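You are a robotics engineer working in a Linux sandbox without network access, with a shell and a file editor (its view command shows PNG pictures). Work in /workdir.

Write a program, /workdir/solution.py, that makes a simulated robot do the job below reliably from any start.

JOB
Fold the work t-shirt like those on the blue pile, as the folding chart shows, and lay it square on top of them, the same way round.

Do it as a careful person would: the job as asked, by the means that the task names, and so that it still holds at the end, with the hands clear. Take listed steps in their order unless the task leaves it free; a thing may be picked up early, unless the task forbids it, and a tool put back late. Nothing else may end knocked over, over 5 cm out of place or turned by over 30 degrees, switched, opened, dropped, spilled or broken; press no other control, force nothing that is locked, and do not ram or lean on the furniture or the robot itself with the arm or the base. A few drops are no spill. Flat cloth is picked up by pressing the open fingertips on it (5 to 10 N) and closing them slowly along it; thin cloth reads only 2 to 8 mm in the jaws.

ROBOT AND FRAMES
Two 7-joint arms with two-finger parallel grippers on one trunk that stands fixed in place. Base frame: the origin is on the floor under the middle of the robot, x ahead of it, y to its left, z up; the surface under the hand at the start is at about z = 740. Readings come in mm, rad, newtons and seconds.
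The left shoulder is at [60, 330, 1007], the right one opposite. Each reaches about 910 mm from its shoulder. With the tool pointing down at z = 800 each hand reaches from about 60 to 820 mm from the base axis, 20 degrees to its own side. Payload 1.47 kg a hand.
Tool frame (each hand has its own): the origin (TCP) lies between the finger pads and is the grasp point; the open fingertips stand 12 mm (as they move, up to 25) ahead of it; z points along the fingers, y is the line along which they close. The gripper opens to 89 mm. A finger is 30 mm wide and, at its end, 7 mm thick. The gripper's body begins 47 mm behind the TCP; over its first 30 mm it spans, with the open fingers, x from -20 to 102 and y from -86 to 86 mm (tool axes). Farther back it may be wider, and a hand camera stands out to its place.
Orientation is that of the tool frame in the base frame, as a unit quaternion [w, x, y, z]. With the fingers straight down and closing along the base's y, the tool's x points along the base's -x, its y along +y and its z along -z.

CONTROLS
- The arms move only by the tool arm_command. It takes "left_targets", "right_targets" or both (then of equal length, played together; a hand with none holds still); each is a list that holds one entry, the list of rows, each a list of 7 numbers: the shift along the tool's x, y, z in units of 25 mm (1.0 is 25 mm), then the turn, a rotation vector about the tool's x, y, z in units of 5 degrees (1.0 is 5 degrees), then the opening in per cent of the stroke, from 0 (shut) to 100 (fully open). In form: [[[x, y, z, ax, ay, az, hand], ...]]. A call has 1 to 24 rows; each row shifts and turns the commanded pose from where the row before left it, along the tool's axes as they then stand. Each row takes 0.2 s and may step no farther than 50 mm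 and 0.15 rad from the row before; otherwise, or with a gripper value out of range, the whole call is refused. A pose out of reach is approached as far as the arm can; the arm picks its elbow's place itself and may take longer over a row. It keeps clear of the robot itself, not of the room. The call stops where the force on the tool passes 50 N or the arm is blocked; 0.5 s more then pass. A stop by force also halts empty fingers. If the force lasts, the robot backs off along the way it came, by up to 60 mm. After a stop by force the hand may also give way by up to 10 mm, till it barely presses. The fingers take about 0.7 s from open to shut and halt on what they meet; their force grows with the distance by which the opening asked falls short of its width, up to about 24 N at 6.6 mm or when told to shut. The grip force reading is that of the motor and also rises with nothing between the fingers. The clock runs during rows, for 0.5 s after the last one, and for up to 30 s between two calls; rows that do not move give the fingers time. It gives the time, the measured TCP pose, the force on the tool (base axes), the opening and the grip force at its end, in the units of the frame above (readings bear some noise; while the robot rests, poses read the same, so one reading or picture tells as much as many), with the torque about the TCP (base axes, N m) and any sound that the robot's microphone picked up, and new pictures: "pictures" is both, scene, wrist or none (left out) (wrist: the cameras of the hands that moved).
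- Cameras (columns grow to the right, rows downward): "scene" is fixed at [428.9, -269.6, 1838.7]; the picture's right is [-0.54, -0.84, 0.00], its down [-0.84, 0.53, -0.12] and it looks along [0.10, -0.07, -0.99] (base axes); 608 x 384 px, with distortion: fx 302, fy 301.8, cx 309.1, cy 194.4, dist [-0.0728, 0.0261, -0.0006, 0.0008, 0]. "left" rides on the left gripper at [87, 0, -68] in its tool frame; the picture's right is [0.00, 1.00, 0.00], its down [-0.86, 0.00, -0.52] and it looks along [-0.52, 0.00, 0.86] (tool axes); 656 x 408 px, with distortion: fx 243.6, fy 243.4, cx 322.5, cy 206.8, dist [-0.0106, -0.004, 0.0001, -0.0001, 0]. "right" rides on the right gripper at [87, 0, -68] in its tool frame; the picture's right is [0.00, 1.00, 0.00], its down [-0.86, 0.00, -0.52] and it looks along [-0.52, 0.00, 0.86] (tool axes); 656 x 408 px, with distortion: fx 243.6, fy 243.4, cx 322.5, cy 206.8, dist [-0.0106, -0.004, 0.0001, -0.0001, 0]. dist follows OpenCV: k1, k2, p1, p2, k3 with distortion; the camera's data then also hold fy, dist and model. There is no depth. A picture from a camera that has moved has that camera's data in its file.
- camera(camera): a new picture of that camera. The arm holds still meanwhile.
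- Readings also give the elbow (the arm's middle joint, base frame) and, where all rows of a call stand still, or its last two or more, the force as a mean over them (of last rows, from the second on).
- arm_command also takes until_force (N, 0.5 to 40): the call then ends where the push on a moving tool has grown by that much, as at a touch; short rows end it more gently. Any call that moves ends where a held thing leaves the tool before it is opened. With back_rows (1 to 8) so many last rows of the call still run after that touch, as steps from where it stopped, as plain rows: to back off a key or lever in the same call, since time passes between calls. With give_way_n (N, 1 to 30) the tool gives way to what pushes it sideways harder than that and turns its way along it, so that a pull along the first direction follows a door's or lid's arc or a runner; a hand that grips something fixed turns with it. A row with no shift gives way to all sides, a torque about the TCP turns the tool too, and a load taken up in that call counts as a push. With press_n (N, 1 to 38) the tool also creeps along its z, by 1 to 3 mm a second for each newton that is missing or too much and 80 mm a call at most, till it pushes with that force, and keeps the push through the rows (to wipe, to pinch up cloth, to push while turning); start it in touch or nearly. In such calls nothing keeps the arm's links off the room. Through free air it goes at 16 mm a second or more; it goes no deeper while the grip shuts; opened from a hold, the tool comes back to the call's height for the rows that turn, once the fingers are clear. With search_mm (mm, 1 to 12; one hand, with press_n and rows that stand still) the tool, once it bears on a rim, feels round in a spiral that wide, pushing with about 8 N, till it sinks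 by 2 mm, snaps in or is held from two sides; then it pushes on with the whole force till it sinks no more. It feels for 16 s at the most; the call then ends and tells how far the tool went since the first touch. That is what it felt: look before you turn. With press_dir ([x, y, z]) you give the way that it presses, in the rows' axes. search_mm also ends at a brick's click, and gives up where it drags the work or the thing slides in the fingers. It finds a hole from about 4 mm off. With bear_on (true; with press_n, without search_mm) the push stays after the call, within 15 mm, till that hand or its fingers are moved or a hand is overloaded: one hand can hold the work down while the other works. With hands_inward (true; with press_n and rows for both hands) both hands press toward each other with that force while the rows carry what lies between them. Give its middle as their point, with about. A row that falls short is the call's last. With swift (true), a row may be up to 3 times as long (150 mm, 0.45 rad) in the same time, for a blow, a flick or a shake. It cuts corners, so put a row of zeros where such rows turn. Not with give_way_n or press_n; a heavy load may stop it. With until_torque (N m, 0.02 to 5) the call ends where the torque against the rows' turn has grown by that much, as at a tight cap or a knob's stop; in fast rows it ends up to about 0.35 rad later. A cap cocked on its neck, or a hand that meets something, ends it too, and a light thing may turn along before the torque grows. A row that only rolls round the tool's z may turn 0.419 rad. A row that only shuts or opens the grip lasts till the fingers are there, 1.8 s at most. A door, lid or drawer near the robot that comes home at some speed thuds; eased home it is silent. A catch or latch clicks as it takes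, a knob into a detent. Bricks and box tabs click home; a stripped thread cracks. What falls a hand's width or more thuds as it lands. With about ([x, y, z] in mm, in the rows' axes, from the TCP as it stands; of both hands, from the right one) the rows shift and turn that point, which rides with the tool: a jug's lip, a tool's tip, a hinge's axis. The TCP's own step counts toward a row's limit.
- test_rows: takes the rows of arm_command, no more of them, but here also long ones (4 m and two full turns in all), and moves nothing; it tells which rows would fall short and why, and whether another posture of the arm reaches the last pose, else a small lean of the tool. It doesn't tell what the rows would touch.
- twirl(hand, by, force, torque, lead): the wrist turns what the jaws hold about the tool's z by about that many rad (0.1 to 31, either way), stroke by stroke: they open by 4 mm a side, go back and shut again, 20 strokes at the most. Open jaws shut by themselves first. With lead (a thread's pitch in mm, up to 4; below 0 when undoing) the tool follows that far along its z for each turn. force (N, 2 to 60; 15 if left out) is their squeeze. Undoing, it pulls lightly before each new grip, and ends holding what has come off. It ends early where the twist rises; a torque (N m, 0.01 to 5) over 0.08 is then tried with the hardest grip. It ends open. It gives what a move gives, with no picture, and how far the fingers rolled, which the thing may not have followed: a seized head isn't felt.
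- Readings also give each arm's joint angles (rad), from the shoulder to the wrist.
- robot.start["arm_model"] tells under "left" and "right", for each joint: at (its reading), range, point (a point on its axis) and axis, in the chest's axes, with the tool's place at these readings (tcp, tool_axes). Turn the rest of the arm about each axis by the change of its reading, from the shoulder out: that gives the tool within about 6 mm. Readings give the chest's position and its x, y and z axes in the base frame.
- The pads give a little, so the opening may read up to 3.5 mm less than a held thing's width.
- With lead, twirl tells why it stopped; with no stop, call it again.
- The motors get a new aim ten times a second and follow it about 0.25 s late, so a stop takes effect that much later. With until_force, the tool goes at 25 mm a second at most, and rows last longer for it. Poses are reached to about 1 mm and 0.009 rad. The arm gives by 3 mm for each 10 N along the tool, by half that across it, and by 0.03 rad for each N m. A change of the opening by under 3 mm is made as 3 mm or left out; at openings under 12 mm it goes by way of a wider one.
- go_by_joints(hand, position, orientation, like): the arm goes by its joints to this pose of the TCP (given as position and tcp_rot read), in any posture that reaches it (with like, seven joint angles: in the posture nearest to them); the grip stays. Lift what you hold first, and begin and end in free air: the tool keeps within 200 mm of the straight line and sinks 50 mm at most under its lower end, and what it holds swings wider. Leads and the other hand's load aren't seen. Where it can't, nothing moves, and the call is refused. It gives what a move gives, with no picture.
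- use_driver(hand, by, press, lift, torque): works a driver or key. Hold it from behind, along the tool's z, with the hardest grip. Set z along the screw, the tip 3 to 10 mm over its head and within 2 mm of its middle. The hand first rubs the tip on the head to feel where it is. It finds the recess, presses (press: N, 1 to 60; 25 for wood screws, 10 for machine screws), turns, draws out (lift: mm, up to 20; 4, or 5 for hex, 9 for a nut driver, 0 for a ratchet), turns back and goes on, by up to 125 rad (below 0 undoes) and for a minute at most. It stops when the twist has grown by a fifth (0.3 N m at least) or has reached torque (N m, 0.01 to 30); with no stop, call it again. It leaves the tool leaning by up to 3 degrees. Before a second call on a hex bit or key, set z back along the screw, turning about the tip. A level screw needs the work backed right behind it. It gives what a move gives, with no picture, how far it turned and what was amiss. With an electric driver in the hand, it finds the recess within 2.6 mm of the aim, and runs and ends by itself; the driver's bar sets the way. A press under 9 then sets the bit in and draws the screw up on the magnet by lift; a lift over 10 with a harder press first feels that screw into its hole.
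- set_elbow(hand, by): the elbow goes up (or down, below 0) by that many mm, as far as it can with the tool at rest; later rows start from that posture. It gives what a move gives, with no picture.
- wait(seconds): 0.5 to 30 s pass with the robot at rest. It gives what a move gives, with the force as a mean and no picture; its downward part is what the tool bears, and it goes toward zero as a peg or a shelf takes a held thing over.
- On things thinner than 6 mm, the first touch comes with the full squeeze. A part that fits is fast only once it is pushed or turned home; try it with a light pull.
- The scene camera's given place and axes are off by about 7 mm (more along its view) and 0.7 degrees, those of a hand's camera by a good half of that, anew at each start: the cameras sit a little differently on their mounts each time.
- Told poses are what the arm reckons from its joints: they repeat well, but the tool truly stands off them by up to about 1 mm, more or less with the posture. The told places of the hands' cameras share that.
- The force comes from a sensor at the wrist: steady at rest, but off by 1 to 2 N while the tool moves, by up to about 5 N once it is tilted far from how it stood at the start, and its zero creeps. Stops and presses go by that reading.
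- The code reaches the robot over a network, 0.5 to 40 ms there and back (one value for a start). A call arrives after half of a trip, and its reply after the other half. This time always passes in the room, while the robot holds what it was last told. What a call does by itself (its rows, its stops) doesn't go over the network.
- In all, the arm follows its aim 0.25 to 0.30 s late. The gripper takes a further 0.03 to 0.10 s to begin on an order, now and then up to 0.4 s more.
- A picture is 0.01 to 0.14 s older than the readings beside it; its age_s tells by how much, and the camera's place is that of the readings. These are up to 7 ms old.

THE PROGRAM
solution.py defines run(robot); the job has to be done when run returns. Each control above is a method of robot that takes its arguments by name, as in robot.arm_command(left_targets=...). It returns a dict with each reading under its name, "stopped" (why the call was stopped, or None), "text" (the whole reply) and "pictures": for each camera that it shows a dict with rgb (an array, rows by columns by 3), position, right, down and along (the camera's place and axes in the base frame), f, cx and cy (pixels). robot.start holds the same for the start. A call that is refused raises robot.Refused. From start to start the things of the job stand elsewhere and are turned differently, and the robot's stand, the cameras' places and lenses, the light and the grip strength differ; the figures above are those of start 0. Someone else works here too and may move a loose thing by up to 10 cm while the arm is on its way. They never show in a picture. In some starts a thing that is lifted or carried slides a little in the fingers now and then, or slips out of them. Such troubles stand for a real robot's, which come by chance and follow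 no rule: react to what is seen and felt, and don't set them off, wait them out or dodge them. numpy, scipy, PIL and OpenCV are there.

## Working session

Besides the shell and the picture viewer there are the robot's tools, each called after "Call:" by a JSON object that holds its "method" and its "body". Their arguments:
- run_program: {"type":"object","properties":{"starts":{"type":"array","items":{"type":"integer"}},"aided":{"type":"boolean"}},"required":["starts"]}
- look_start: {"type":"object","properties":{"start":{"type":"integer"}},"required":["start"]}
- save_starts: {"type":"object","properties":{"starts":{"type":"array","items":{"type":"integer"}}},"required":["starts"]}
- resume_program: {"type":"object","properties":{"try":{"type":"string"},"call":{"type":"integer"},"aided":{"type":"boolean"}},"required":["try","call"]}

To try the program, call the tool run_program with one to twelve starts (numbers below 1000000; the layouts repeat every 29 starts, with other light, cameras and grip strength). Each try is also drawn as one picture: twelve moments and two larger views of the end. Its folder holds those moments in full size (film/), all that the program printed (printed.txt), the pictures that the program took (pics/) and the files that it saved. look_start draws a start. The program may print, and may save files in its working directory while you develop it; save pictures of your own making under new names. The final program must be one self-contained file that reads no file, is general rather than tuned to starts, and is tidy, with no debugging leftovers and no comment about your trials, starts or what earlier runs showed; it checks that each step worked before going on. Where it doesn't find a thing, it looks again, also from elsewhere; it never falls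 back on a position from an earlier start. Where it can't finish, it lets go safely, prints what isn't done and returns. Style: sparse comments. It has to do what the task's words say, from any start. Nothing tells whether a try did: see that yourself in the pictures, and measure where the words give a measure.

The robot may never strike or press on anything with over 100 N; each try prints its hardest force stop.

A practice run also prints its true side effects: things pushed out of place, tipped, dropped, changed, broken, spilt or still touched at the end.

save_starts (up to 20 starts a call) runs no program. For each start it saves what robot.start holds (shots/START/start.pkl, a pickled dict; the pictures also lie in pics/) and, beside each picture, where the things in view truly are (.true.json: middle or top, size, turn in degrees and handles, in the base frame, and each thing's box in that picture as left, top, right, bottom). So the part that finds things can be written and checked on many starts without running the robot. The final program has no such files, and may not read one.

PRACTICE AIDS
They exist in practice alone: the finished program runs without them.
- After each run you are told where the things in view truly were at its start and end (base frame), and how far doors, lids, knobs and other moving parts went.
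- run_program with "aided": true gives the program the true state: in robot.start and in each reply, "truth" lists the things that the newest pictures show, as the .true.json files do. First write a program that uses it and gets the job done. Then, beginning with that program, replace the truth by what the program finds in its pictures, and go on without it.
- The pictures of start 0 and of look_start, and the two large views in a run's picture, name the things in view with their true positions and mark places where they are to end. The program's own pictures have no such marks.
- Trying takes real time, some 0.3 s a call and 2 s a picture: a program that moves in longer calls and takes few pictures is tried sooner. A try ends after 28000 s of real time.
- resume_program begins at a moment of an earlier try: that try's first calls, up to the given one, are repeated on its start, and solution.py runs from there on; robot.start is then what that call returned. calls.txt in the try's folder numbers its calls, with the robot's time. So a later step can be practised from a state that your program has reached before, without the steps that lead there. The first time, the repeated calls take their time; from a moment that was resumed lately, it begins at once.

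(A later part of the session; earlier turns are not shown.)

```bash
cd /workdir/dev; cat p4_hands.py dbg.py tail.py mk.sh lg.sh
```

```text
# ---------------------------------------------------------------- handling cloth

class Pinch:
    """A pinch at an edge: the inner finger pins the cloth, the outer one slides up to it along the table.

    Far from the shoulder the jaws are skewed so that the tool can lean for reach with both fingers down.
    """

    def __init__(self, hand, edge, inward, camera, gap=45.0, deep=35.0, rise=2.0, scoop=3.0, lead=0.0, base=TABLE):
        self.hand, self.spot, self.rise, self.lead, self.base, self.level = hand, edge + deep * inward, rise, lead, base, base - 2.5
        skew, tilt = np.mgrid[-60:61:5, -32:33:2].reshape(2, -1)
        ways, asides = unit(heading(inward) + skew), tilt[:, None] * unit(heading(inward) + skew + 90)
        gaps = np.minimum(gap / np.cos(np.radians(skew)), max(gap, 70.0))
        first = [pose(self.spot - w * g / 2, TABLE, 0, g, a + w * math.degrees(rise / g)) for w, g, a in zip(ways, gaps, asides)]
        last = [pose(self.spot, TABLE, 0, 0, a + w * scoop) for w, a in zip(ways, asides)]
        lacking = np.maximum(reach(hand, first)[1], 0) + np.maximum(reach(hand, last)[1], 0)
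        best = (np.hypot(skew / 2.5, tilt) + 20 * lacking).argmin()
        self.inward, self.aside, self.gap, self.skew = ways[best], asides[best], gaps[best], skew[best]
        # Sliding outward under load close to the shoulder would wedge the arm.
        radial = self.spot - SHOULDER[hand][:2]
        self.wedges = length(radial) < 470 and radial @ self.inward > 0.5 * length(radial)
        self.give, self.ease, self.scoop = (0.3, 1.0, 0.0) if self.wedges else (0.0, 0.0, scoop)
        self.grip = self.spot - self.give * self.gap * self.inward
        self.yaw = jaw_yaw(hand, heading(inward), camera) + self.skew

    def pose(self, share=1.0, wiggle=0.0):
        gap = share * self.gap
        lean = min(math.atan(self.rise / (gap + 7)), max(math.atan(self.rise / (self.gap + 7)), math.radians(self.scoop)))
        middle = self.spot - self.inward * (gap / 2 + (1 - share) * self.give * self.gap)
        return standing(self.hand, pose(middle, 0, self.yaw + wiggle, gap, math.degrees(max(lean, -0.1)) * self.inward + self.aside),
                        self.level + (1 - share) * self.ease)

    def ploughing(self, share):
        """The inner finger is still raised while the outer one pushes the edge up."""
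        p = self.pose()
        return standing(self.hand, changed(p, -share * self.lead * self.inward, lean=p[5:] + 9.0 * self.inward), self.level + 0.7)

    def balance(self, push, torque, force):
        """Corrects height and lean from what the wrist feels; tells whether both fingers bore well."""
        inner = 0.5 + (torque[0] * self.inward[1] - torque[1] * self.inward[0]) / max(push, 2.0) / (self.gap + 7)
        change = 0.0 if push < 2 else 1.4 if inner > 0.8 else -0.9 if inner < 0.1 else 0.0
        log("     %s push %.1f inner %.2f rise %.1f level %.1f aside %.0f" % (self.hand[0], push, inner, self.rise, self.level - self.base, length(self.aside)))
        self.rise += change
        self.level = max(self.level + np.clip(0.3 * (push - force), -2.5, 6.0) - 0.5 * max(change, 0), self.base - 6)
        return not change and abs(push - force) < 4


class Worker:
    def __init__(self, robot):
        self.arms = Arms(robot)
        self.mounts = dict.fromkeys(HANDS)
        self.views()

    def views(self):
        pictures = self.arms.reply["pictures"]
        for h in HANDS:
            if h in pictures and self.mounts[h] is None and self.arms.gap(h) > OPEN - 1:
                self.mounts[h] = find_mount(pictures[h])
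        return [View(pictures[h], np.zeros(6) if self.mounts[h] is None else self.mounts[h], self.arms.gap(h))
                for h in HANDS if h in pictures]

    def look(self, left, right):
        """Pictures from both hands, high over two places."""
        at = self.arms.at
        goals = {"left": pose(left, 1190, 270, OPEN, (0, 14)), "right": pose(right, 1190, -90, OPEN, (0, 14))}
        self.arms.move({h: changed(at[h], z=max(at[h][2], 880)) for h in HANDS}, goals, {"rows": 2}, pictures="wrist")
        return self.views()

    def pinch(self, *pinches, force=7.5):
        """Press the open fingertips on the cloth and close them along it; gives the hands that hold cloth."""
        arms = self.arms
        first = {p.hand: p.ploughing(1) if p.lead else p.pose() for p in pinches}
        arms.move({h: changed(p, z=p[2] + 80) for h, p in first.items()},
                  {h: changed(p, z=p[2] + 40) for h, p in first.items()} | {"rows": 2})
        if any(arms.miss(p.hand) > 8 for p in pinches):
            raise Trouble("a hand cannot reach the cloth")
        free = {p.hand: (arms.force(p.hand)[2], arms.torque(p.hand)) for p in pinches}
        plough = [first | {"rows": 2}, {p.hand: p.ploughing(0) for p in pinches} | {"step": 10}] * bool(pinches[0].lead)
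        arms.move({h: changed(p, z=p[2] + 8) for h, p in first.items()}, *plough,
                  {p.hand: p.pose() for p in pinches} | {"rows": 2})
        for _ in range(4):
            settled = [p.balance(arms.force(p.hand)[2] - free[p.hand][0], arms.torque(p.hand) - free[p.hand][1], force)
                       for p in pinches]
            if all(settled):
                break
            arms.move({p.hand: p.pose() for p in pinches} | {"rows": 2})
        arms.move(*[{p.hand: p.pose(share, 1.5 * (k % 2)) for p in pinches}
                    for k, share in enumerate([1, 0.8, 0.6, 0.4, 0.2, 0, 0, 0])],
                  **({"press_n": force} if any(p.wedges for p in pinches) else {}))
        note(arms, "shut")
        return [p.hand for p in pinches if arms.gap(p.hand) > 0.7]

    def swing(self, goals, heights, step=25.0, **options):
        """Carry what the hands hold over to the goals in an arc."""
        starts = {h: self.arms.at[h] for h in goals}
        legs = []
        for turn in np.linspace(0, math.pi, 7)[1:]:
            share = (1 - math.cos(turn)) / 2
            legs.append({h: p + share * (goals[h] - p) + [0, 0, heights[h] * math.sin(turn), 0, 0, 0, 0] for h, p in starts.items()})
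        self.arms.move(*legs, step=step, **options)

    def release(self, ways, follow=30.0, gap=40.0):
        """Open the hands and draw them off along their ways, then up."""
        at = self.arms.at
        self.arms.move({h: changed(at[h], gap=gap) for h in ways} | {"rows": 2},
                       {h: changed(at[h], follow * w, z=at[h][2] + 5, gap=gap) for h, w in ways.items()} | {"step": 25},
                       {h: changed(at[h], (follow + 10) * w, z=at[h][2] + 90, gap=gap) for h, w in ways.items()})

    def smooth_off(self, ways, follow, z, gap=50.0):
        """Open the hands ahead of the trailing finger, which then strokes the held end flat."""
        at = self.arms.at
        def gone(way, height):
            return {h: changed(at[h], (way + gap / 2 - 3) * w, z=height, gap=gap) for h, w in ways.items()}
        self.arms.move(gone(0, z) | {"rows": 3}, gone(follow, z) | {"step": 22}, gone(follow + 10, z + 90))

import pickle, time, json
T0 = time.time()
def log(*a):
    with open("log.txt", "a") as f:
        print(*a, file=f)

def truth(r):
    t = r.get("truth") or []
    t = t["things"] if isinstance(t, dict) else t
    return next((x for x in t if x["name"] == "work t-shirt"), None)

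CALLS = [0]
def note(A, tag, full=False):
    r = A.reply
    t = truth(r)
    log("%-8s t=%.0f real=%d" % (tag, r["time_s"], time.time() - T0), " | ".join("%s w=%.1f g=%.0f Fz=%.1f miss=%.1f" % (h[0], r[h + "_width"], r[h + "_grip_force"], A.force(h)[2], A.miss(h)) for h in HANDS),
          *([np.array(t["own_corners"], int).tolist(), np.array(t["neck"], int).tolist(), t["top_z"], t["lies_open"]] if t else []))
    if full and t:
        things = r["truth"]["things"] if isinstance(r["truth"], dict) else r["truth"]
        log("   T", json.dumps({"tag": tag, "shirt": t, "pile": [x for x in things if x["name"].startswith("folded")]}))

_send = Arms.send
def send(self, path, pictures, options):
    done = _send(self, path, pictures, options)
    for line in self.reply["text"].split("\n"):
        if not line.startswith(("time_s", "left_", "right_", "chest", "truth", "left joints", "right joints")) and not (self.reply["stopped"] and "until_force" in options):
            log("  !", "t=%.1f" % self.reply["time_s"], line[:220])
    if self.reply["stopped"] and "reach" not in self.reply["stopped"]:
        for h in path[0]:
            log("   stop", h, *[np.round(self.reply[h + k], 2).tolist() for k in ("_position", "_wrist_force", "_ft_torque", "_joint angles", "_elbow")], tool_poses(h, path[-1][h])[0].round())
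    return done
Arms.send = send

STARTS = {1107: [406.6, 220.6, 1046.3], 1109: [427.7, 175.7, 1016.1], 1117: [433.9, 161.4, 1031.6], 1105: [423.5, 186.0, 1040.3], 1104: [370.8, 125.4, 1080.9], 1112: [446.1, 122.1, 1038.3], 1118: [446.0, 123.6, 986.3], 1110: [450.4, 106.7, 1013.7], 1119: [489.3, 214.8, 992.8], 1102: [382.6, 83.2, 1057.4], 1106: [427.4, 177.2, 1066.4], 1111: [618.9, 213.4, 982.7], 1101: [451.4, 102.1, 1042.9], 1113: [438.6, 147.5, 996.1], 1100: [451.4, 105.0, 1009.7], 1116: [444.0, 131.4, 1060.8], 1108: [405.4, 223.4, 1051.6], 1115: [436.7, 240.6, 1017.0], 1114: [441.4, 139.1, 1018.5], 1103: [442.5, 134.3, 984.6]}


def trial(A, h, legs):
    now, rows = A.sent[h], []
    for p in legs:
        (place,), turn = tool_poses(h, p); turn = turn[0]
        rows.append([*now[1].inv().apply(place - now[0]) / 25, *np.degrees((now[1].inv() * turn).as_rotvec()) / 5, 100 * p[4] / OPEN])
        now = place, turn
    return A.robot.test_rows(**{h + "_targets": [np.array(rows).tolist()]})["text"]


def run(robot):
    try:
        main(robot)
    except Exception:
        import traceback
        log(traceback.format_exc()[-600:])
        print("FAILED")
#!/bin/bash
cd /workdir/dev; cat "$@" > ../solution.py; python3 -m py_compile ../solution.py; date
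#!/bin/bash
# lg.sh RUN [grep -v pattern]
for d in $(ls -d /workdir/runs/$1* | sort -t t -k4 -n); do echo "== $(basename $d)"; cat $d/log.txt | sed 's/np.float64//g;s/np.int64//g;s/array//g;s/ Fz=[-0-9.]*//g;s/ g=[0-9]*//g;s/, /,/g' | grep -v -E "${2:-^$}" | cut -c1-${W:-170}; done
```

```bash
cd /workdir/dev; cat x6.py
```

```text
def start_no(robot):
    return {453: 0}.get(0) or min(STARTS.items(), key=lambda kv: length(np.array(kv[1]) - robot.start["left_position"]))[0]

def first_look(W):
    A = W.arms
    A.move({h: changed(A.at[h], z=1150) for h in HANDS})
    A.reposture("right", pose((480, -560), 1190, -90, OPEN, (0, 14)))
    A.reposture("left", pose((520, 420), 1190, 270, OPEN, (0, 14)))
    views = W.look((520, 420), (480, -560)) + W.look((560, 150), (560, -210))
    plan = Plan(views)
    W.near, W.left = table_edges(plan)
    return plan

def lay(W, plan, wide=235, twist=-10, splay=30, clear=40, drag=5):
    A = W.arms
    mask = blobs(plan)[0]
    F, score = find_shoulders(mask)
    depth = depth_map(mask)
    pinches = []
    b_edge = np.interp(wide, *TOP_LINE.T)
    for h, s in (("left", 1), ("right", -1)):
        out = unit(F.angle + s * 14)
        edge = outline_along(depth, F.at(s * wide, b_edge), out)
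        pinches.append(Pinch(h, edge, -out, F.angle + 90, deep=37))
    log("grips", F.origin.round(), round(F.angle), round(score, 2), [(p.spot.round(), round(p.yaw), p.skew) for p in pinches])
    A.move({p.hand: changed(p.pose(), z=950) for p in pinches})
    W.pinch(*pinches)
    l, r = pinches[0].spot, pinches[1].spot
    half, a0 = length(l - r) / 2, heading(l - r)
    skew = {p.hand: p.skew for p in pinches}
    def both(c, a, z, hf=half - 1, twist=0, splay=0):
        return {h: pose(np.array(c) + s * hf * unit(a), z, a + s * 180 - s * twist + skew[h], 0, s * splay * unit(a)) for h, s in (("left", 1), ("right", -1))}
    xc = 490 if W.near < 225 else 505
    drop = 672 - 54 - 0.55 * (wide - 200) - 20
    top = TABLE + drop + clear
    y0 = 330 - math.sqrt(825 ** 2 - (xc + half - 60) ** 2)
    y1 = y0 + drop + drag
    log("lay", xc, y0, y1, top, half)
    A.move(both((l + r) / 2, a0, 830, half - 4), both((520, 50), 90, 1130), both((500, 30), 60, top - 20), both((xc, -40), 30, top + 10, twist=twist),
           both((xc, y0 + 40), 0, top + 10, twist=twist), both((xc, y0), 0, top, twist=twist) | {"step": 15}, {"rows": 6})
    note(A, "hang")
    A.move(both((xc, y0 + 45), 0, top - clear - 10, twist=twist), both((xc, y1 - 200), 0, 935, twist=twist, splay=splay), both((xc, y1), 0, 756, half, twist=twist, splay=splay), step=40)
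    note(A, "laid")
    W.release({h: unit(90) for h in HANDS}, follow=20)
    return Frame((xc, y1 + 96), 90)


FOLD = 143.0
def survey(W, F):
    plan = Plan(W.look((F.at(0, 200)[0], min(F.at(0, 200)[1], 340)), F.at(0, 560)))
    note(W.arms, "look")
    mask = max(blobs(plan), key=lambda m: probe(m.astype(float), cells(F.at(0, np.arange(100, 350, 20)))).sum())
    return mask, depth_map(mask)

def fit(depth, F, tag, *parts):
    F, score = fit_outline(depth, F, *joined(*parts))
    log(tag, F.origin.round(), round(F.angle, 1), round(score, 2))
    return F

def sweep(W, F, a, top, lack, z):
    at = lambda b, z, lean: {"left": pose(F.at(a, b), z, 180, 0, lean * F.up)}
    first, high = top + 2 * lack + 20, z + 0.14 * lack
    hold = standing("right", pose(F.at(a, 450), 0, -180, 40, 10 * F.up), TABLE + 0.5)
    hold = standing("right", pose(F.at(a, 450), 0, -180, 0, 12 * F.up), TABLE + 0.5)
    over = {"right": changed(hold, z=800)}
    return [at(first + 5, 800, 10) | over, at(first + 5, 770, 10) | {"right": changed(hold, z=hold[2] + 8)}, at(first, z + 1, 10) | {"right": hold, "rows": 2}, at(top + 1.6 * lack, z, 10) | {"step": 25}, at(top + 0.9 * lack, high, 5) | {"step": 25},
            at(top - 25, high - 2, -10) | {"step": 25}, at(top - 35, 800, 0) | over]

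def open_yoke(W, F, a0, z, lean):
    A = W.arms
    for k in range(4):
        mask, depth = survey(W, F)
        if k == 0:
            F = fit(depth, F, "laid", side(-HALF_BODY, 340, 620), across(BODY_LENGTH, 120, 1), *[side(HALF_BODY, 340, 620)] * int(W.near < 260))
        top = np.interp(a0, *LAID_LINE.T)
        lack = {a: F.of(outline_along(depth, F.at(a, 70), F.up, 110))[1] - top for a in (-a0, a0)}
        log("lack", {a: round(v) for a, v in lack.items()})
        legs = [leg for a in lack if lack[a] > 20 for leg in sweep(W, F, a, top, lack[a], z - 0.5 * k)]
        if not legs:
            return F, mask, depth
        if k < 3:
            A.move(*legs)
    raise Trouble("yoke")

def fold_side(W, F, depth, s, lines, by=None):
    A = W.arms
    out = s * F.left
    edge = outline_along(depth, F.at(s * HALF_BODY, 610), out)
    log("side", F.of(edge).round(), np.round(lines), by and np.round(by))
    ps = [Pinch("left", F.at(s * 240, 125), -out, 90, gap=40, deep=35, rise=0), Pinch("right", edge, -out, 90)]
    W.pinch(*ps)
    G = F
    if by:
        A.move({h: changed(A.at[h], z=TABLE + 10) for h in HANDS}, {h: changed(A.at[h], (d + 18) * out, z=TABLE + 10) for h, d in zip(HANDS, by)}, step=20)
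        note(A, "drag")
        top, hem = F.at(0, 125) + by[0] * out, F.at(0, 610) + by[1] * out
        G = Frame(top + 125 * unit(heading(top - hem)), heading(top - hem))
    goals = {}
    for p, t, line in zip(ps, (3, -3), lines):
        a, b = F.of((p.spot + p.grip) / 2)
        goals[p.hand] = pose(G.at(2 * s * line - a, b - t), TABLE + 12, p.yaw + G.angle - F.angle, 0)
    W.swing(goals, dict.fromkeys(HANDS, 40), pictures="wrist")
    W.release({h: -out for h in HANDS}, follow=35)
    return G

def flip_sleeve(W, F, mask, s):
    A = W.arms
    out = s * F.left
    ab = F.of(GRID[mask & (GRID[..., 0] > W.near + 25)])
    ab = ab[(ab[:, 1] < 380) & (s * ab[:, 0] > FOLD + 15)]
    if len(ab) < 20:
        return
    tip = (s * ab[:, 0]).max()
    b = ab[s * ab[:, 0] > tip - 30, 1].mean()
    log("sleeve", round(tip), round(b))
    p = Pinch("left", F.at(s * tip, b), -out, 90)
    W.pinch(p)
    a = tip - 35
    W.swing({"left": pose(F.at(s * (2 * 70 - a), b), TABLE + 15, p.yaw, 0)}, {"left": 0.6 * (a - 64)})
    W.release({"left": -out}, follow=35)

def widths(F, depth, bs):
    log("edges", [[round(F.of(outline_along(depth, F.at(s * FOLD, b), s * F.left, 150))[0]) for s in (1, -1)] for b in bs])

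def centred(depth, F, last):
    bs = np.linspace(70, last, 12)
    mids = [np.mean([F.of(outline_along(depth, F.at(s * FOLD, b), s * F.left, 150))[0] for s in (1, -1)]) for b in bs]
    slope, a0 = least_squares(lambda v: v[0] * bs + v[1] - mids, [0, 0], loss="soft_l1", f_scale=3).x
    F = Frame(F.at(a0, 0), F.angle - math.degrees(slope))
    b0 = np.median([F.of(outline_along(depth, F.at(a, 20), F.up, 150))[1] - np.interp(abs(a), *LAID_LINE.T) for a in range(-110, 111, 10)])
    F = Frame(F.at(0, b0), F.angle)
    log("centred", F.origin.round(), round(F.angle, 1))
    return F

def fold_hem(W, F, depth, hem_to, drag):
    A = W.arms
    ps = []
    for h, s in (("left", -1), ("right", 1)):
        a = F.of(outline_along(depth, F.at(s * FOLD, 645), s * F.left))[0]
        edge = outline_along(depth, F.at(a - s * 30, BODY_LENGTH), -F.up)
        ps.append(Pinch(h, edge, F.up, 0, gap=62, deep=50, rise=5, scoop=10))
        log("hem", F.of(edge).round(), ps[-1].skew, ps[-1].aside.round())
    for p in ps[::-1]:
        A.reposture(p.hand, changed(p.pose(), z=980))
    W.pinch(*ps)
    mid = np.mean([F.of(p.spot)[0] for p in ps])
    def at(G, b, z, shift=0, lean=0):
        return {p.hand: pose(G.at(F.of(p.spot)[0] - shift, b), z, p.yaw, 0, lean * F.up * (p.hand == "right")) for p in ps}
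    b0 = np.mean([F.of(p.spot)[1] for p in ps])
    A.move(at(F, b0, 800), at(F, b0 + drag - 145, 1080, -15, 25), at(F, b0 + drag - 345, 1000, -15, 25), {"rows": 2}, step=30, pictures="both")
    note(A, "up")
    plan = Plan(W.views())
    pts = F.of(GRID[plan.cloth]); top = np.percentile(pts[(np.abs(pts[:, 0]) < 100) & (pts[:, 1] > 0), 1], 0.1)
    G = fit(depth_map(plan.cloth), Frame(F.at(0, top), F.angle), "collar", top_line(130, LAID_LINE), side(FOLD, 70, 200), side(-FOLD, 70, 200))
    G = Frame(G.at(0, 60) + 60 * F.up, F.angle)
    A.move(at(G, hem_to + 140, 935, mid, 25), at(G, hem_to + 50, 850, mid, 25), at(G, hem_to, 765, mid, 12), step=30)
    note(A, "down")
    W.smooth_off({h: F.up for h in HANDS}, 60, 757)
    return G

def see_pile(W, about, hold_left=False):
    A = W.arms
    A.move({"right": changed(A.at["right"], z=max(A.at["right"][2], 950))}, {"right": pose(np.array(about) - (0, 55), 1190, -90, OPEN, (0, 14))}, {"rows": 2}, pictures="wrist")
    P, score = find_pile(W.views())
    log("pile", P.at(0, 178).round(), round(P.angle, 1), round(score, 2))
    return P

def push_pile(W, P, goal, angle):
    A = W.arms
    s = np.sign((goal - P.at(0, 178)) @ P.left)
    G = Frame(goal + 178 * unit(angle), angle)
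    def at(F, off, z):
        return {"right": pose(F.at(-s * (HALF_PILE + 15 + off), 180), z, F.angle - 180 - s * 90, OPEN, s * 8 * F.left)}
    A.move(at(P, 30, 1000), at(P, 30, 860), at(P, 30, TABLE + 6))
    A.move(at(P, 5, TABLE + 6), at(G, 5, TABLE + 6), step=25)
    note(A, "pushed")
    A.move(at(G, 35, TABLE + 8), at(G, 35, 950))

def place(W, F, depth, P, end, gap, deep, lead, size):
    """end: 1 takes the collar end, -1 the folded end."""
    A = W.arms
    ps = []
    for h, s in (("left", -1), ("right", 1)):
        a = F.of(outline_along(depth, F.at(s * FOLD, 120 if end > 0 else 300), s * F.left))[0]
        edge = F.at(a - s * 32, 22) if end > 0 else outline_along(depth, F.at(a - s * 36, size), -F.up)
        ps.append(Pinch(h, edge, -end * F.up, 0, gap=gap, deep=deep, rise=9, scoop=14, lead=lead))
        log("corner", F.of(edge).round(), ps[-1].skew, ps[-1].aside.round())
    for p in ps:
        A.reposture(p.hand, changed(p.pose(), (0, -150 * (p.hand == "right" and end > 0)), z=900))
    W.pinch(*ps)
    b0 = np.mean([F.of(p.spot)[1] for p in ps])
    mid = np.mean([F.of(p.spot)[0] for p in ps])
    turn = wrap(P.angle + 180 - F.angle, 90) if end > 0 else wrap(P.angle + 180 - F.angle, 90)
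    def at(c, t, z, lean=0):
        G = Frame(c, F.angle + t * turn)
        return {p.hand: pose(G.at(F.of(p.spot)[0] - mid, (1 - 2 * t) * (F.of(p.spot)[1] - b0)), z, p.yaw + t * turn, 0, lean * G.up * (p.hand == "right")) for p in ps}
    held = b0 - 22 if end > 0 else b0 + 8
    hang = size - held - 12 if end > 0 else held
    high = PILE_TOP + hang + 55
    start = PILE_LENGTH + 25 if end > 0 else -15
    last = held if end > 0 else held + (366 - size) / 2
    above = F.at(mid, b0 + end * 180)
    A.move(at(F.at(mid, b0), 0, 800, 5), at(F.at(mid, b0 + end * 80), 0.1, 930, 25), at(above, 0.25, high, 25), step=30)
    note(A, "lifted")
    A.move(*[at(above * (1 - t) + t * P.at(0, start) + (end * 50 * math.sin(math.pi * t), 0), 0.25 + 0.75 * t, high, max(25 - 60 * t, 0)) for t in np.linspace(0.2, 1, 5)], {"rows": 4}, step=30, pictures="wrist")
    note(A, "carried", True)
    A.move(at(P.at(0, start), 1, PILE_TOP + hang), at(P.at(0, last + end * 90), 1, PILE_TOP + 85), step=25, pictures="wrist")
    A.move(at(P.at(0, last + end * 25), 1, PILE_TOP + 35), at(P.at(0, last), 1, PILE_TOP + 17), step=20, pictures="wrist")
    note(A, "placed", True)
    W.smooth_off({h: end * P.up for h in HANDS}, deep + 25, PILE_TOP + 17)

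def pull(W, P, gap, force, by):
    A = W.arms
    ps = [Pinch(h, P.at(s * 100, 60), -P.up, 90, gap=gap, deep=gap, rise=0, scoop=0, base=PILE_TOP + 9) for h, s in (("left", 1), ("right", -1))]
    log("pull", [p.skew for p in ps])
    A.move({p.hand: changed(p.pose(), z=950) for p in ps})
    W.pinch(*ps, force=force)
    A.move({h: changed(A.at[h], z=PILE_TOP + 45) for h in HANDS}, {h: changed(A.at[h], by * P.up, z=PILE_TOP + 45) for h in HANDS},
           {h: changed(A.at[h], (by + 10) * P.up, z=PILE_TOP + 17) for h in HANDS}, step=15, pictures="wrist")
    note(A, "pulled")
    W.smooth_off({h: P.up for h in HANDS}, 70, PILE_TOP + 17)

def profile(W, P):
    A = W.arms
    c = P.at(0, 178)
    A.move({"left": pose(c + (-60, 330), 950, 270, OPEN, (0, -45))})
    for dx, z in ((0, 815), (0, 900)):
        A.move({"left": pose(c + (dx, 330), z, 270, OPEN, (0, -45))}, {"rows": 2}, pictures="wrist")
    A.move({"left": pose((520, 300), 1100, 270, OPEN)})

def pat(W, P):
    A = W.arms
    for a in (-95, 0, 95):
        at = lambda z: {"right": pose(P.at(a, 325), z, P.angle - 180, 40)}
        A.move(at(900), at(850))
        A.move(at(PILE_TOP + 2), until_force=8, step=10)
        note(A, "pat %.0f" % (A.at["right"][2] - PILE_TOP))
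        A.move(at(880))

def main(robot):
    n = start_no(robot)
    end, hem_to, gap, deep, lead, pulling = VARIANTS[n]
    log("layout", n, VARIANTS[n])
    W = Worker(robot)
    F = lay(W, first_look(W))
    F, mask, depth = open_yoke(W, F, 128, 746.5, 10)
    F = fit(depth, F, "flat", top_line(190, LAID_LINE), side(-HALF_BODY, 340, 620))
    F = fold_side(W, F, depth, -1, (FOLD + 5, FOLD + 2), [565 - F.at(0, 125)[0], max(515, W.near + 265) - F.at(0, 610)[0]])
    mask, depth = survey(W, F)
    F = fit(depth, F, "half", top_line(130, LAID_LINE), side(-FOLD, 330, 620))
    far = F.of(outline_along(depth, F.at(-FOLD, 610), F.left * -1))[0]
    fold_side(W, F, depth, 1, (FOLD + 5, far + 2 * FOLD - 3))
    mask, depth = survey(W, F)
    flip_sleeve(W, F, mask, -1)
    flip_sleeve(W, F, mask, 1)
    mask, depth = survey(W, F)
    F = centred(depth, F, 620)
    widths(F, depth, (70, 200, 350, 500, 630))
    F = fold_hem(W, F, depth, hem_to, 235 if end > 0 else 130)
    W.arms.move({"left": pose((520, 420), 1100, 270, OPEN)})
    home = see_pile(W, (480, -560))
    home = see_pile(W, home.at(0, 178))
    spot = np.array([max(home.at(0, 178)[0] - 50, W.near + 200), F.at(0, 320 + hem_to / 2)[1] - (175 if end > 0 else 235)])
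    push_pile(W, home, spot, home.angle)
    P = see_pile(W, spot)
    mask, depth = survey(W, Frame(F.at(0, -100), F.angle))
    note(W.arms, "packet", True)
    F = centred(depth, F, 320)
    widths(F, depth, (70, 200, 330))
    sizes = [F.of(outline_along(depth, F.at(a, 350), -F.up))[1].round() for a in (-100, 0, 100)]
    log("length", sizes)
    place(W, F, depth, P, end, gap, deep, lead, np.mean(sizes))
    W.arms.move({"left": pose((520, 300), 1100, 270, OPEN)})
    see_pile(W, P.at(0, 178))
    note(W.arms, "on pile", True)
    profile(W, P)
    if pulling:
        push_pile(W, P, P.at(0, 178) + (0, 150), P.angle)
        P = Frame(P.origin + (0, 150), P.angle)
        see_pile(W, P.at(0, 178))
        note(W.arms, "moved", True)
        pull(W, P, *pulling)
        W.arms.move({"left": pose((520, 400), 1100, 270, OPEN)})
        see_pile(W, P.at(0, 178))
        note(W.arms, "after", True)

VARIANTS = {1100: (1, 152, 86, 112, 36, None), 1101: (1, 152, 86, 112, 36, None), 1102: (1, 145, 86, 105, 0, None),
            1103: (-1, 112, 70, 50, 0, None), 1104: (-1, 112, 70, 50, 0, None), 1105: (1, 105, 80, 70, 0, (30, 5.0, 45)),
            1106: (1, 105, 80, 70, 0, (40, 6.0, 45)), 1107: (-1, 112, 62, 42, 0, None)}
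```

```bash
cd /workdir/dev; cat fin2.py pk.py raw.py mock.py; ls ../runs | tail -20; python3 fin2.py 035
```

```text
from off import *
# fin2.py RUN [k]: packet on the pile with the true outline of the pile's top shirt and the true corners
ims=[];labs=[]
for d in dirs(sys.argv[1]):
    ps=[p for p in sorted(glob.glob(d+'/pics/*_right.json')) if json.load(open(p))['position'][2]>1200 and not os.path.exists(p.replace('right','left'))]
    gs=[os.path.basename(p)[:3] for p in ps]
    if len(gs)<4: continue
    T=[json.loads(l[5:]) for l in open(d+'/log.txt') if l.startswith('   T')]
    tag=os.environ.get('T','on pile')
    t=next(x for x in T if x['tag']==tag)
    top=max([p for x in T for p in x['pile']] if not t['pile'] else t['pile'],key=lambda p:p['centre'][2])
    ang=top['yaw']+90; c=np.array(top['centre'][:2])
    P=Frame(c+178*unit(ang),ang)
    g=gs[int(sys.argv[2]) if len(sys.argv)>2 else 3]
    plan=Plan(views(d,[g]),float(os.environ.get('Z',812)))
    C=Canvas(plan,(c[0]-230,c[0]+230),(c[1]-200,c[1]+200),0.8)
    C.line([P.at(a,b) for a,b in [(140,30),(140,362),(-140,362),(-140,30)]+[(-a,b) for a,b in PILE_LINE[::-1]]+list(PILE_LINE)],closed=True)
    for p in t['shirt']['corners']: C.dot(p,(0,0,255))
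    C.dot(t['shirt']['neck'],(255,255,255))
    print(os.path.basename(d),'corners',[P.of(np.array(p[:2])).round().astype(int).tolist()+[int(p[2]-799)] for p in t['shirt']['corners']],'neck',P.of(np.array(t['shirt']['neck'][:2])).round(),'mid',P.of(np.array(t['shirt']['centre'][:2])).round(),'top',t['shirt']['top_z']-799)
    ims.append(C.im);labs.append(os.path.basename(d)+'/'+g)
sheet(ims,int(os.environ.get('C',3)),'/workdir/v/a.png',labs)
from off import *
# pk.py RUN idx...: top views from two-handed looks, by index among them
ims=[];labs=[]
X=eval(os.environ.get('X','(350,780)'));Y=eval(os.environ.get('Y','(-130,370)'));res=float(os.environ.get('RES',1.0))
for d in dirs(sys.argv[1]):
    gs=[g for g in groups(d) if len(glob.glob(f'{d}/pics/{g}_[lr]*t.json'))==2 and all(1230<json.load(open(p))['position'][2] and json.load(open(p))['along'][2]<-0.93 for p in glob.glob(f'{d}/pics/{g}_[lr]*t.json'))]
    for k in sys.argv[2:]:
        try: g=gs[int(k)]
        except IndexError: continue
        ims.append(Canvas(Plan(views(d,[g]),float(os.environ.get('Z',750))),X,Y,res).im);labs.append(os.path.basename(d)+'/'+g)
sheet(ims,int(os.environ.get('C',3)),'/workdir/v/a.png',labs)
import sys
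from tl import *
from ov import bright
ims=[];labs=[]
for f in sys.argv[1:]:
    run,cam,sel=(f.split('/')+['',''])[:3]
    for d in sorted(glob.glob(f'/workdir/runs/{run}' + ('' if '_' in run else '_*'))):
        ps=sorted(glob.glob(f'{d}/pics/*{cam}.png')); ps=eval('ps['+(sel or ':')+']')
        for p in ([ps] if isinstance(ps,str) else ps):
            s=float(os.environ.get('S',0.7)); ims.append(bright(cv2.resize(cv2.imread(p),None,fx=s,fy=s,interpolation=cv2.INTER_AREA if s<1 else cv2.INTER_CUBIC))); labs.append(os.path.basename(d)+'/'+os.path.basename(p))
sheet(ims,int(os.environ.get('C',4)),'/workdir/v/a.png',labs)
"""mock.py RUN [first group]: dry run of ../solution.py with perfect arms and the pictures of a recorded run."""
import sys,os,glob,runpy,pickle,json
import numpy as np
from scipy.spatial.transform import Rotation as R
from tl import loadpic
d=glob.glob(f'/workdir/runs/{sys.argv[1]}*')[0]; n=int(d.split('start')[-1])
gs=sorted({os.path.basename(p)[:3] for p in glob.glob(d+'/pics/*_left.png') if os.path.exists(p.replace('_left','_right'))})
if len(sys.argv)>2: gs=eval(sys.argv[2])
class Robot:
    class Refused(Exception): pass
    def __init__(s):
        s.start=pickle.load(open(f'/workdir/shots/{n%29}/start.pkl','rb')); s.k=0; s.t=0
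        s.p={h:np.array(s.start[h+'_position']) for h in('left','right')}
        s.r={h:R.from_quat(np.roll(s.start[h+'_tcp_rot'],-1)) for h in s.p}; s.g={h:89 for h in s.p}
        s.start=s.reply('wrist')
    def reply(s,pic=None):
        o={'stopped':None,'text':'time_s','time_s':s.t,'pictures':{}}
        for h in s.p:
            tip=s.p[h]+24*s.r[h].apply([0,0,1])
            o.update({h+'_position':s.p[h].tolist(),h+'_tcp_rot':np.roll(s.r[h].as_quat(),1).tolist(),h+'_width':max(s.g[h],4),h+'_grip_force':0,
              h+'_wrist_force':[0,0,7.0*(tip[2]<748)],h+'_ft_torque':[0,0,0],h+'_joint angles':[0]*7,h+'_elbow':[0,0,0]})
        if pic:
            g=gs[min(s.k,len(gs)-1)]; s.k+=1
            o['pictures']={h:loadpic((glob.glob('/workdir/runs/'+g.split('/')[0]+'*')[0]+'/pics/'+g.split('/')[1] if '/' in g else f'{d}/pics/{g}')+'_'+h) for h in s.p}
        return o
    def arm_command(s,pictures=None,**k):
        for h in s.p:
            for row in k.get(h+'_targets',[[]])[0]:
                assert np.linalg.norm(row[:3])<=2.0*(3 if k.get('swift') else 1) and np.linalg.norm(np.radians(np.array(row[3:6])*5))<=0.15*(3 if k.get('swift') else 1),row
                s.p[h]=s.p[h]+s.r[h].apply(np.array(row[:3])*25); s.r[h]=s.r[h]*R.from_rotvec(np.array(row[3:6])*5,degrees=True); s.g[h]=row[6]*.89
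            assert len(k.get(h+'_targets',[[]])[0])<=24
        json.dumps(k)
        s.t+=0.5+0.2*max(len(k.get(h+'_targets',[[]])[0]) for h in s.p)
        return s.reply(pictures)
    def go_by_joints(s,hand,position,orientation,like):
        s.p[hand]=np.array(position); s.r[hand]=R.from_quat(np.roll(orientation,-1)); return s.reply()
    def test_rows(s,**k): return {"text":"ok"}
    def wait(s,seconds): return s.reply()
os.makedirs('/tmp/mock',exist_ok=True); os.chdir('/tmp/mock')
if os.path.exists('log.txt'): os.remove('log.txt')
r=Robot(); runpy.run_path(os.environ.get('SOL','/workdir/solution.py'))['run'](r)
print('mock time %.0f'%r.t)
if os.path.exists('log.txt'): os.system("sed 's/np.float64//g;s/np.int64//g;s/array//g' log.txt | grep -v -E 'push|miss=' | cut -c1-170 | tail -%s"%os.environ.get('N',12))
032_start0
032_start10
032_start22
032_start3
032_start4
032_start7
033_start1016
033_start1017
033_start1020
033_start1021
033_start1023
033_start1042
035_start1100
035_start1101
035_start1102
035_start1103
035_start1104
035_start1105
035_start1106
035_start1107
035_start1100 corners [[-103, -4, 17], [102, -20, 3], [146, 307, 15], [-143, 299, 41]] neck [-6. 57.] mid [  4. 163.] top 60.0
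035_start1101 corners [[-159, 332, 19], [-118, 7, 4], [129, 35, 15], [131, 354, 11]] neck [-14.  45.] mid [ -6. 194.] top 38.0
035_start1102 corners [[-144, 320, 20], [-133, 19, 4], [138, 17, 6], [144, 326, 23]] neck [ 2. 12.] mid [  2. 178.] top 42.0
035_start1104 corners [[-146, 365, 12], [-155, 45, 23], [155, 40, 22], [134, 357, 16]] neck [-14.  22.] mid [ -4. 198.] top 34.0
035_start1106 corners [[-145, 302, 32], [-133, 19, -2], [159, 30, 4], [148, 323, 13]] neck [ 1. 11.] mid [  2. 175.] top 41.0
035_start1107 corners [[-122, 355, 15], [-124, 22, 14], [163, 65, 6], [127, 371, 8]] neck [17. 29.] mid [  5. 204.] top 38.0
```

View /workdir/v/a.png

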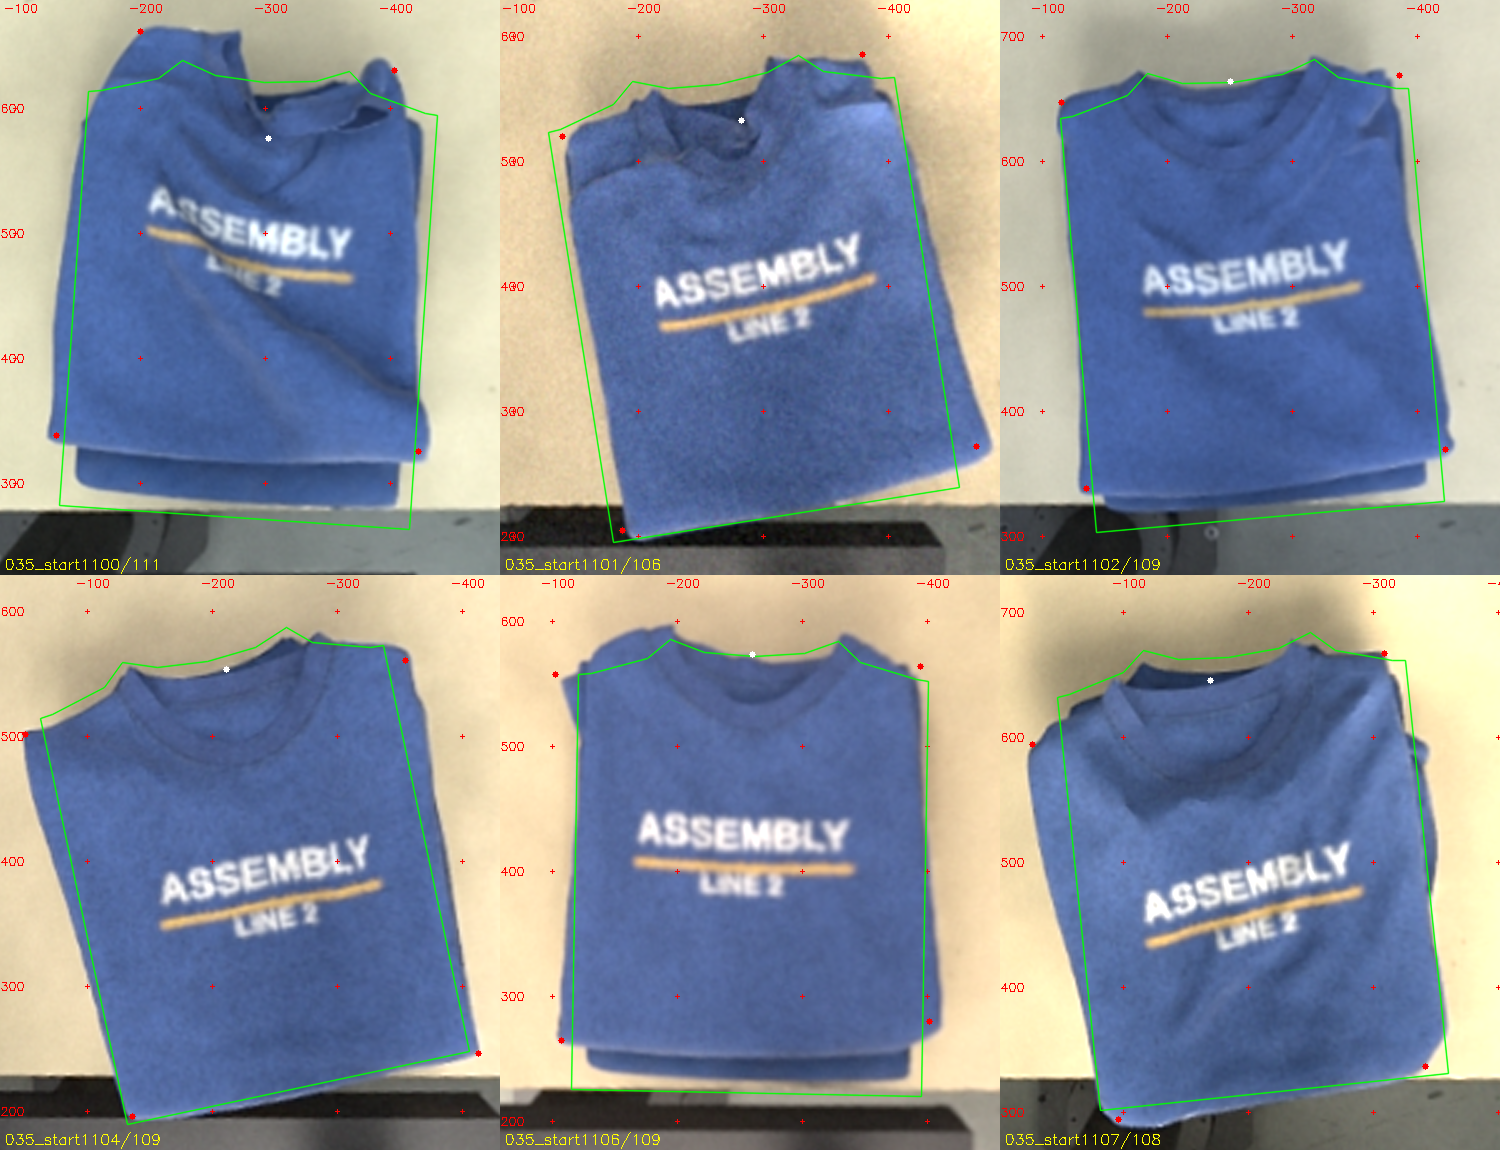

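```bash
cd /workdir/runs; for d in 035_start110{2,4,6,7}; do echo == $d; grep '^   T' $d/log.txt | python3 -c "
import sys,json
for l in sys.stdin:
    t=json.loads(l[5:]); s=t['shirt']
    print(t['tag'], {k:v for k,v in s.items() if k not in('box','name')})
    if t['tag']=='on pile': print('   pile', t['pile'][-1:])
"; done | cut -c1-900; cat 035_start1104/printed.txt | cut -c1-600 | tail -30
```

```text
== 035_start1102
packet {'centre': [560.0, 102.0, 752.0], 'corners': [[701.0, -58.0, 758.0], [703.0, 265.0, 751.0], [432.0, 280.0, 752.0], [420.0, -42.0, 764.0]], 'top_z': 787.0, 'own_corners': [[638.0, 236.0, 749.0], [514.0, 259.0, 749.0], [609.0, 136.0, 749.0], [544.0, 145.0, 760.0]], 'lies_open': 0.28, 'neck': [561.0, 284.0, 742.0]}
carried {'centre': [295.0, -284.0, 1004.0], 'corners': [[282.0, -424.0, 891.0], [331.0, -416.0, 894.0], [319.0, -146.0, 877.0], [264.0, -149.0, 1092.0]], 'top_z': 1158.0, 'own_corners': [[270.0, -207.0, 1139.0], [266.0, -341.0, 1109.0], [288.0, -237.0, 1039.0], [319.0, -301.0, 1038.0]], 'lies_open': 0.07, 'neck': [258.0, -290.0, 1081.0]}
placed {'centre': [486.0, -266.0, 816.0], 'corners': [[370.0, -423.0, 816.0], [588.0, -392.0, 842.0], [560.0, -121.0, 811.0], [334.0, -135.0, 817.0]], 'top_z': 881.0, 'own_corners': [[551.0, -180.0, 863.0], [543.0, -314.0, 838.0], [512.0, -217.0, 818.0], [521.0, -284.0, 807.0]], 'lies_open': 0.2, 'neck': [530.0, -264.0, 830.0]}
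on pile {'centre': [499.0, -264.0, 811.0], 'corners': [[370.0, -422.0, 819.0], [669.0, -385.0, 803.0], [647.0, -115.0, 805.0], [339.0, -135.0, 822.0]], 'top_z': 841.0, 'own_corners': [[625.0, -171.0, 811.0], [663.0, -280.0, 805.0], [516.0, -215.0, 817.0], [527.0, -281.0, 808.0]], 'lies_open': 0.27, 'neck': [664.0, -250.0, 800.0]}
   pile [{'name': 'folded work t-shirt', 'centre': [514.0, -258.0, 769.0], 'size': [286.0, 372.0, 20.0], 'yaw': -84.0, 'tilt': 0, 'foot_top_z': [756.0, 781.0]}]
== 035_start1104
packet {'centre': [551.0, 199.0, 751.0], 'corners': [[668.0, 25.0, 755.0], [701.0, 338.0, 749.0], [436.0, 377.0, 753.0], [383.0, 78.0, 747.0]], 'top_z': 783.0, 'own_corners': [[654.0, 339.0, 748.0], [502.0, 361.0, 751.0], [608.0, 260.0, 750.0], [530.0, 247.0, 746.0]], 'lies_open': 0.28, 'neck': [574.0, 370.0, 742.0]}
carried {'centre': [588.0, -192.0, 1028.0], 'corners': [[580.0, -353.0, 899.0], [643.0, -313.0, 1083.0], [585.0, -50.0, 1081.0], [512.0, -94.0, 900.0]], 'top_z': 1195.0, 'own_corners': [[535.0, -84.0, 878.0], [598.0, -290.0, 878.0], [583.0, -196.0, 934.0], [578.0, -172.0, 950.0]], 'lies_open': 0.07, 'neck': [613.0, -188.0, 847.0]}
placed {'centre': [389.0, -233.0, 813.0], 'corners': [[304.0, -404.0, 821.0], [577.0, -337.0, 808.0], [504.0, -44.0, 798.0], [234.0, -126.0, 822.0]], 'top_z': 855.0, 'own_corners': [[474.0, -76.0, 800.0], [548.0, -307.0, 803.0], [461.0, -225.0, 818.0], [469.0, -192.0, 818.0]], 'lies_open': 0.29, 'neck': [564.0, -191.0, 800.0]}
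on pile {'centre': [380.0, -238.0, 810.0], 'corners': [[247.0, -412.0, 811.0], [561.0, -354.0, 822.0], [502.0, -50.0, 821.0], [196.0, -136.0, 815.0]], 'top_z': 833.0, 'own_corners': [[472.0, -76.0, 800.0], [541.0, -313.0, 808.0], [456.0, -232.0, 817.0], [466.0, -204.0, 818.0]], 'lies_open': 0.31, 'neck': [554.0, -211.0, 800.0]}
   pile [{'name': 'folded work t-shirt', 'centre': [413.0, -226.0, 769.0], 'size': [286.0, 372.0, 20.0], 'yaw': -77.0, 'tilt': 0, 'foot_top_z': [756.0, 781.0]}]
== 035_start1106
packet {'centre': [534.0, 99.0, 752.0], 'corners': [[649.0, -75.0, 764.0], [682.0, 250.0, 749.0], [428.0, 279.0, 747.0], [380.0, -15.0, 756.0]], 'top_z': 787.0, 'own_corners': [[639.0, 240.0, 747.0], [493.0, 257.0, 750.0], [585.0, 143.0, 760.0], [505.0, 150.0, 760.0]], 'lies_open': 0.28, 'neck': [566.0, 272.0, 742.0]}
carried {'centre': [197.0, -249.0, 1002.0], 'corners': [[207.0, -395.0, 879.0], [229.0, -106.0, 876.0], [200.0, -102.0, 1136.0], [177.0, -398.0, 899.0]], 'top_z': 1166.0, 'own_corners': [[193.0, -164.0, 1151.0], [180.0, -309.0, 1147.0], [196.0, -204.0, 1023.0], [197.0, -297.0, 1020.0]], 'lies_open': 0.06, 'neck': [165.0, -237.0, 1133.0]}
placed {'centre': [403.0, -255.0, 813.0], 'corners': [[279.0, -404.0, 825.0], [517.0, -395.0, 827.0], [528.0, -101.0, 840.0], [261.0, -106.0, 807.0]], 'top_z': 863.0, 'own_corners': [[509.0, -172.0, 848.0], [512.0, -311.0, 849.0], [425.0, -211.0, 807.0], [419.0, -306.0, 809.0]], 'lies_open': 0.24, 'neck': [486.0, -247.0, 838.0]}
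on pile {'centre': [410.0, -256.0, 811.0], 'corners': [[280.0, -401.0, 831.0], [564.0, -394.0, 797.0], [558.0, -102.0, 803.0], [265.0, -107.0, 812.0]], 'top_z': 840.0, 'own_corners': [[576.0, -178.0, 806.0], [558.0, -310.0, 809.0], [425.0, -211.0, 808.0], [419.0, -307.0, 809.0]], 'lies_open': 0.28, 'neck': [574.0, -260.0, 809.0]}
   pile [{'name': 'folded work t-shirt', 'centre': [424.0, -257.0, 769.0], 'size': [286.0, 372.0, 20.0], 'yaw': -90.0, 'tilt': 0, 'foot_top_z': [756.0, 781.0]}]
moved {'centre': [408.0, -114.0, 810.0], 'corners': [[279.0, -261.0, 830.0], [563.0, -252.0, 796.0], [555.0, 41.0, 802.0], [262.0, 34.0, 812.0]], 'top_z': 840.0, 'own_corners': [[573.0, -35.0, 806.0], [557.0, -168.0, 809.0], [423.0, -70.0, 808.0], [418.0, -165.0, 809.0]], 'lies_open': 0.27, 'neck': [574.0, -117.0, 806.0]}
after {'centre': [431.0, -115.0, 812.0], 'corners': [[324.0, -263.0, 826.0], [594.0, -225.0, 791.0], [553.0, 41.0, 801.0], [299.0, 39.0, 826.0]], 'top_z': 846.0, 'own_corners': [[574.0, -34.0, 805.0], [555.0, -168.0, 812.0], [432.0, -70.0, 807.0], [440.0, -164.0, 815.0]], 'lies_open': 0.26, 'neck': [585.0, -120.0, 800.0]}
== 035_start1107
packet {'centre': [557.0, 226.0, 752.0], 'corners': [[683.0, 68.0, 756.0], [686.0, 381.0, 746.0], [438.0, 399.0, 741.0], [406.0, 99.0, 753.0]], 'top_z': 793.0, 'own_corners': [[637.0, 380.0, 748.0], [503.0, 372.0, 746.0], [604.0, 249.0, 749.0], [520.0, 272.0, 746.0]], 'lies_open': 0.27, 'neck': [557.0, 394.0, 742.0]}
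carried {'centre': [693.0, -182.0, 1031.0], 'corners': [[659.0, -324.0, 904.0], [733.0, -314.0, 1091.0], [713.0, -53.0, 1102.0], [650.0, -45.0, 889.0]], 'top_z': 1194.0, 'own_corners': [[673.0, -88.0, 877.0], [698.0, -259.0, 881.0], [668.0, -174.0, 943.0], [712.0, -184.0, 958.0]], 'lies_open': 0.07, 'neck': [715.0, -187.0, 853.0]}
placed {'centre': [484.0, -200.0, 813.0], 'corners': [[384.0, -358.0, 824.0], [674.0, -315.0, 802.0], [634.0, -47.0, 801.0], [339.0, -75.0, 831.0]], 'top_z': 853.0, 'own_corners': [[604.0, -67.0, 804.0], [612.0, -270.0, 807.0], [551.0, -188.0, 806.0], [560.0, -194.0, 827.0]], 'lies_open': 0.28, 'neck': [664.0, -180.0, 800.0]}
on pile {'centre': [474.0, -199.0, 812.0], 'corners': [[337.0, -341.0, 814.0], [668.0, -308.0, 813.0], [595.0, -27.0, 805.0], [295.0, -95.0, 807.0]], 'top_z': 837.0, 'own_corners': [[604.0, -65.0, 805.0], [612.0, -270.0, 807.0], [551.0, -189.0, 805.0], [547.0, -188.0, 827.0]], 'lies_open': 0.3, 'neck': [646.0, -169.0, 800.0]}
   pile [{'name': 'folded work t-shirt', 'centre': [515.0, -192.0, 769.0], 'size': [286.0, 372.0, 20.0], 'yaw': -84.0, 'tilt': 0, 'foot_top_z': [756.0, 781.0]}]
```

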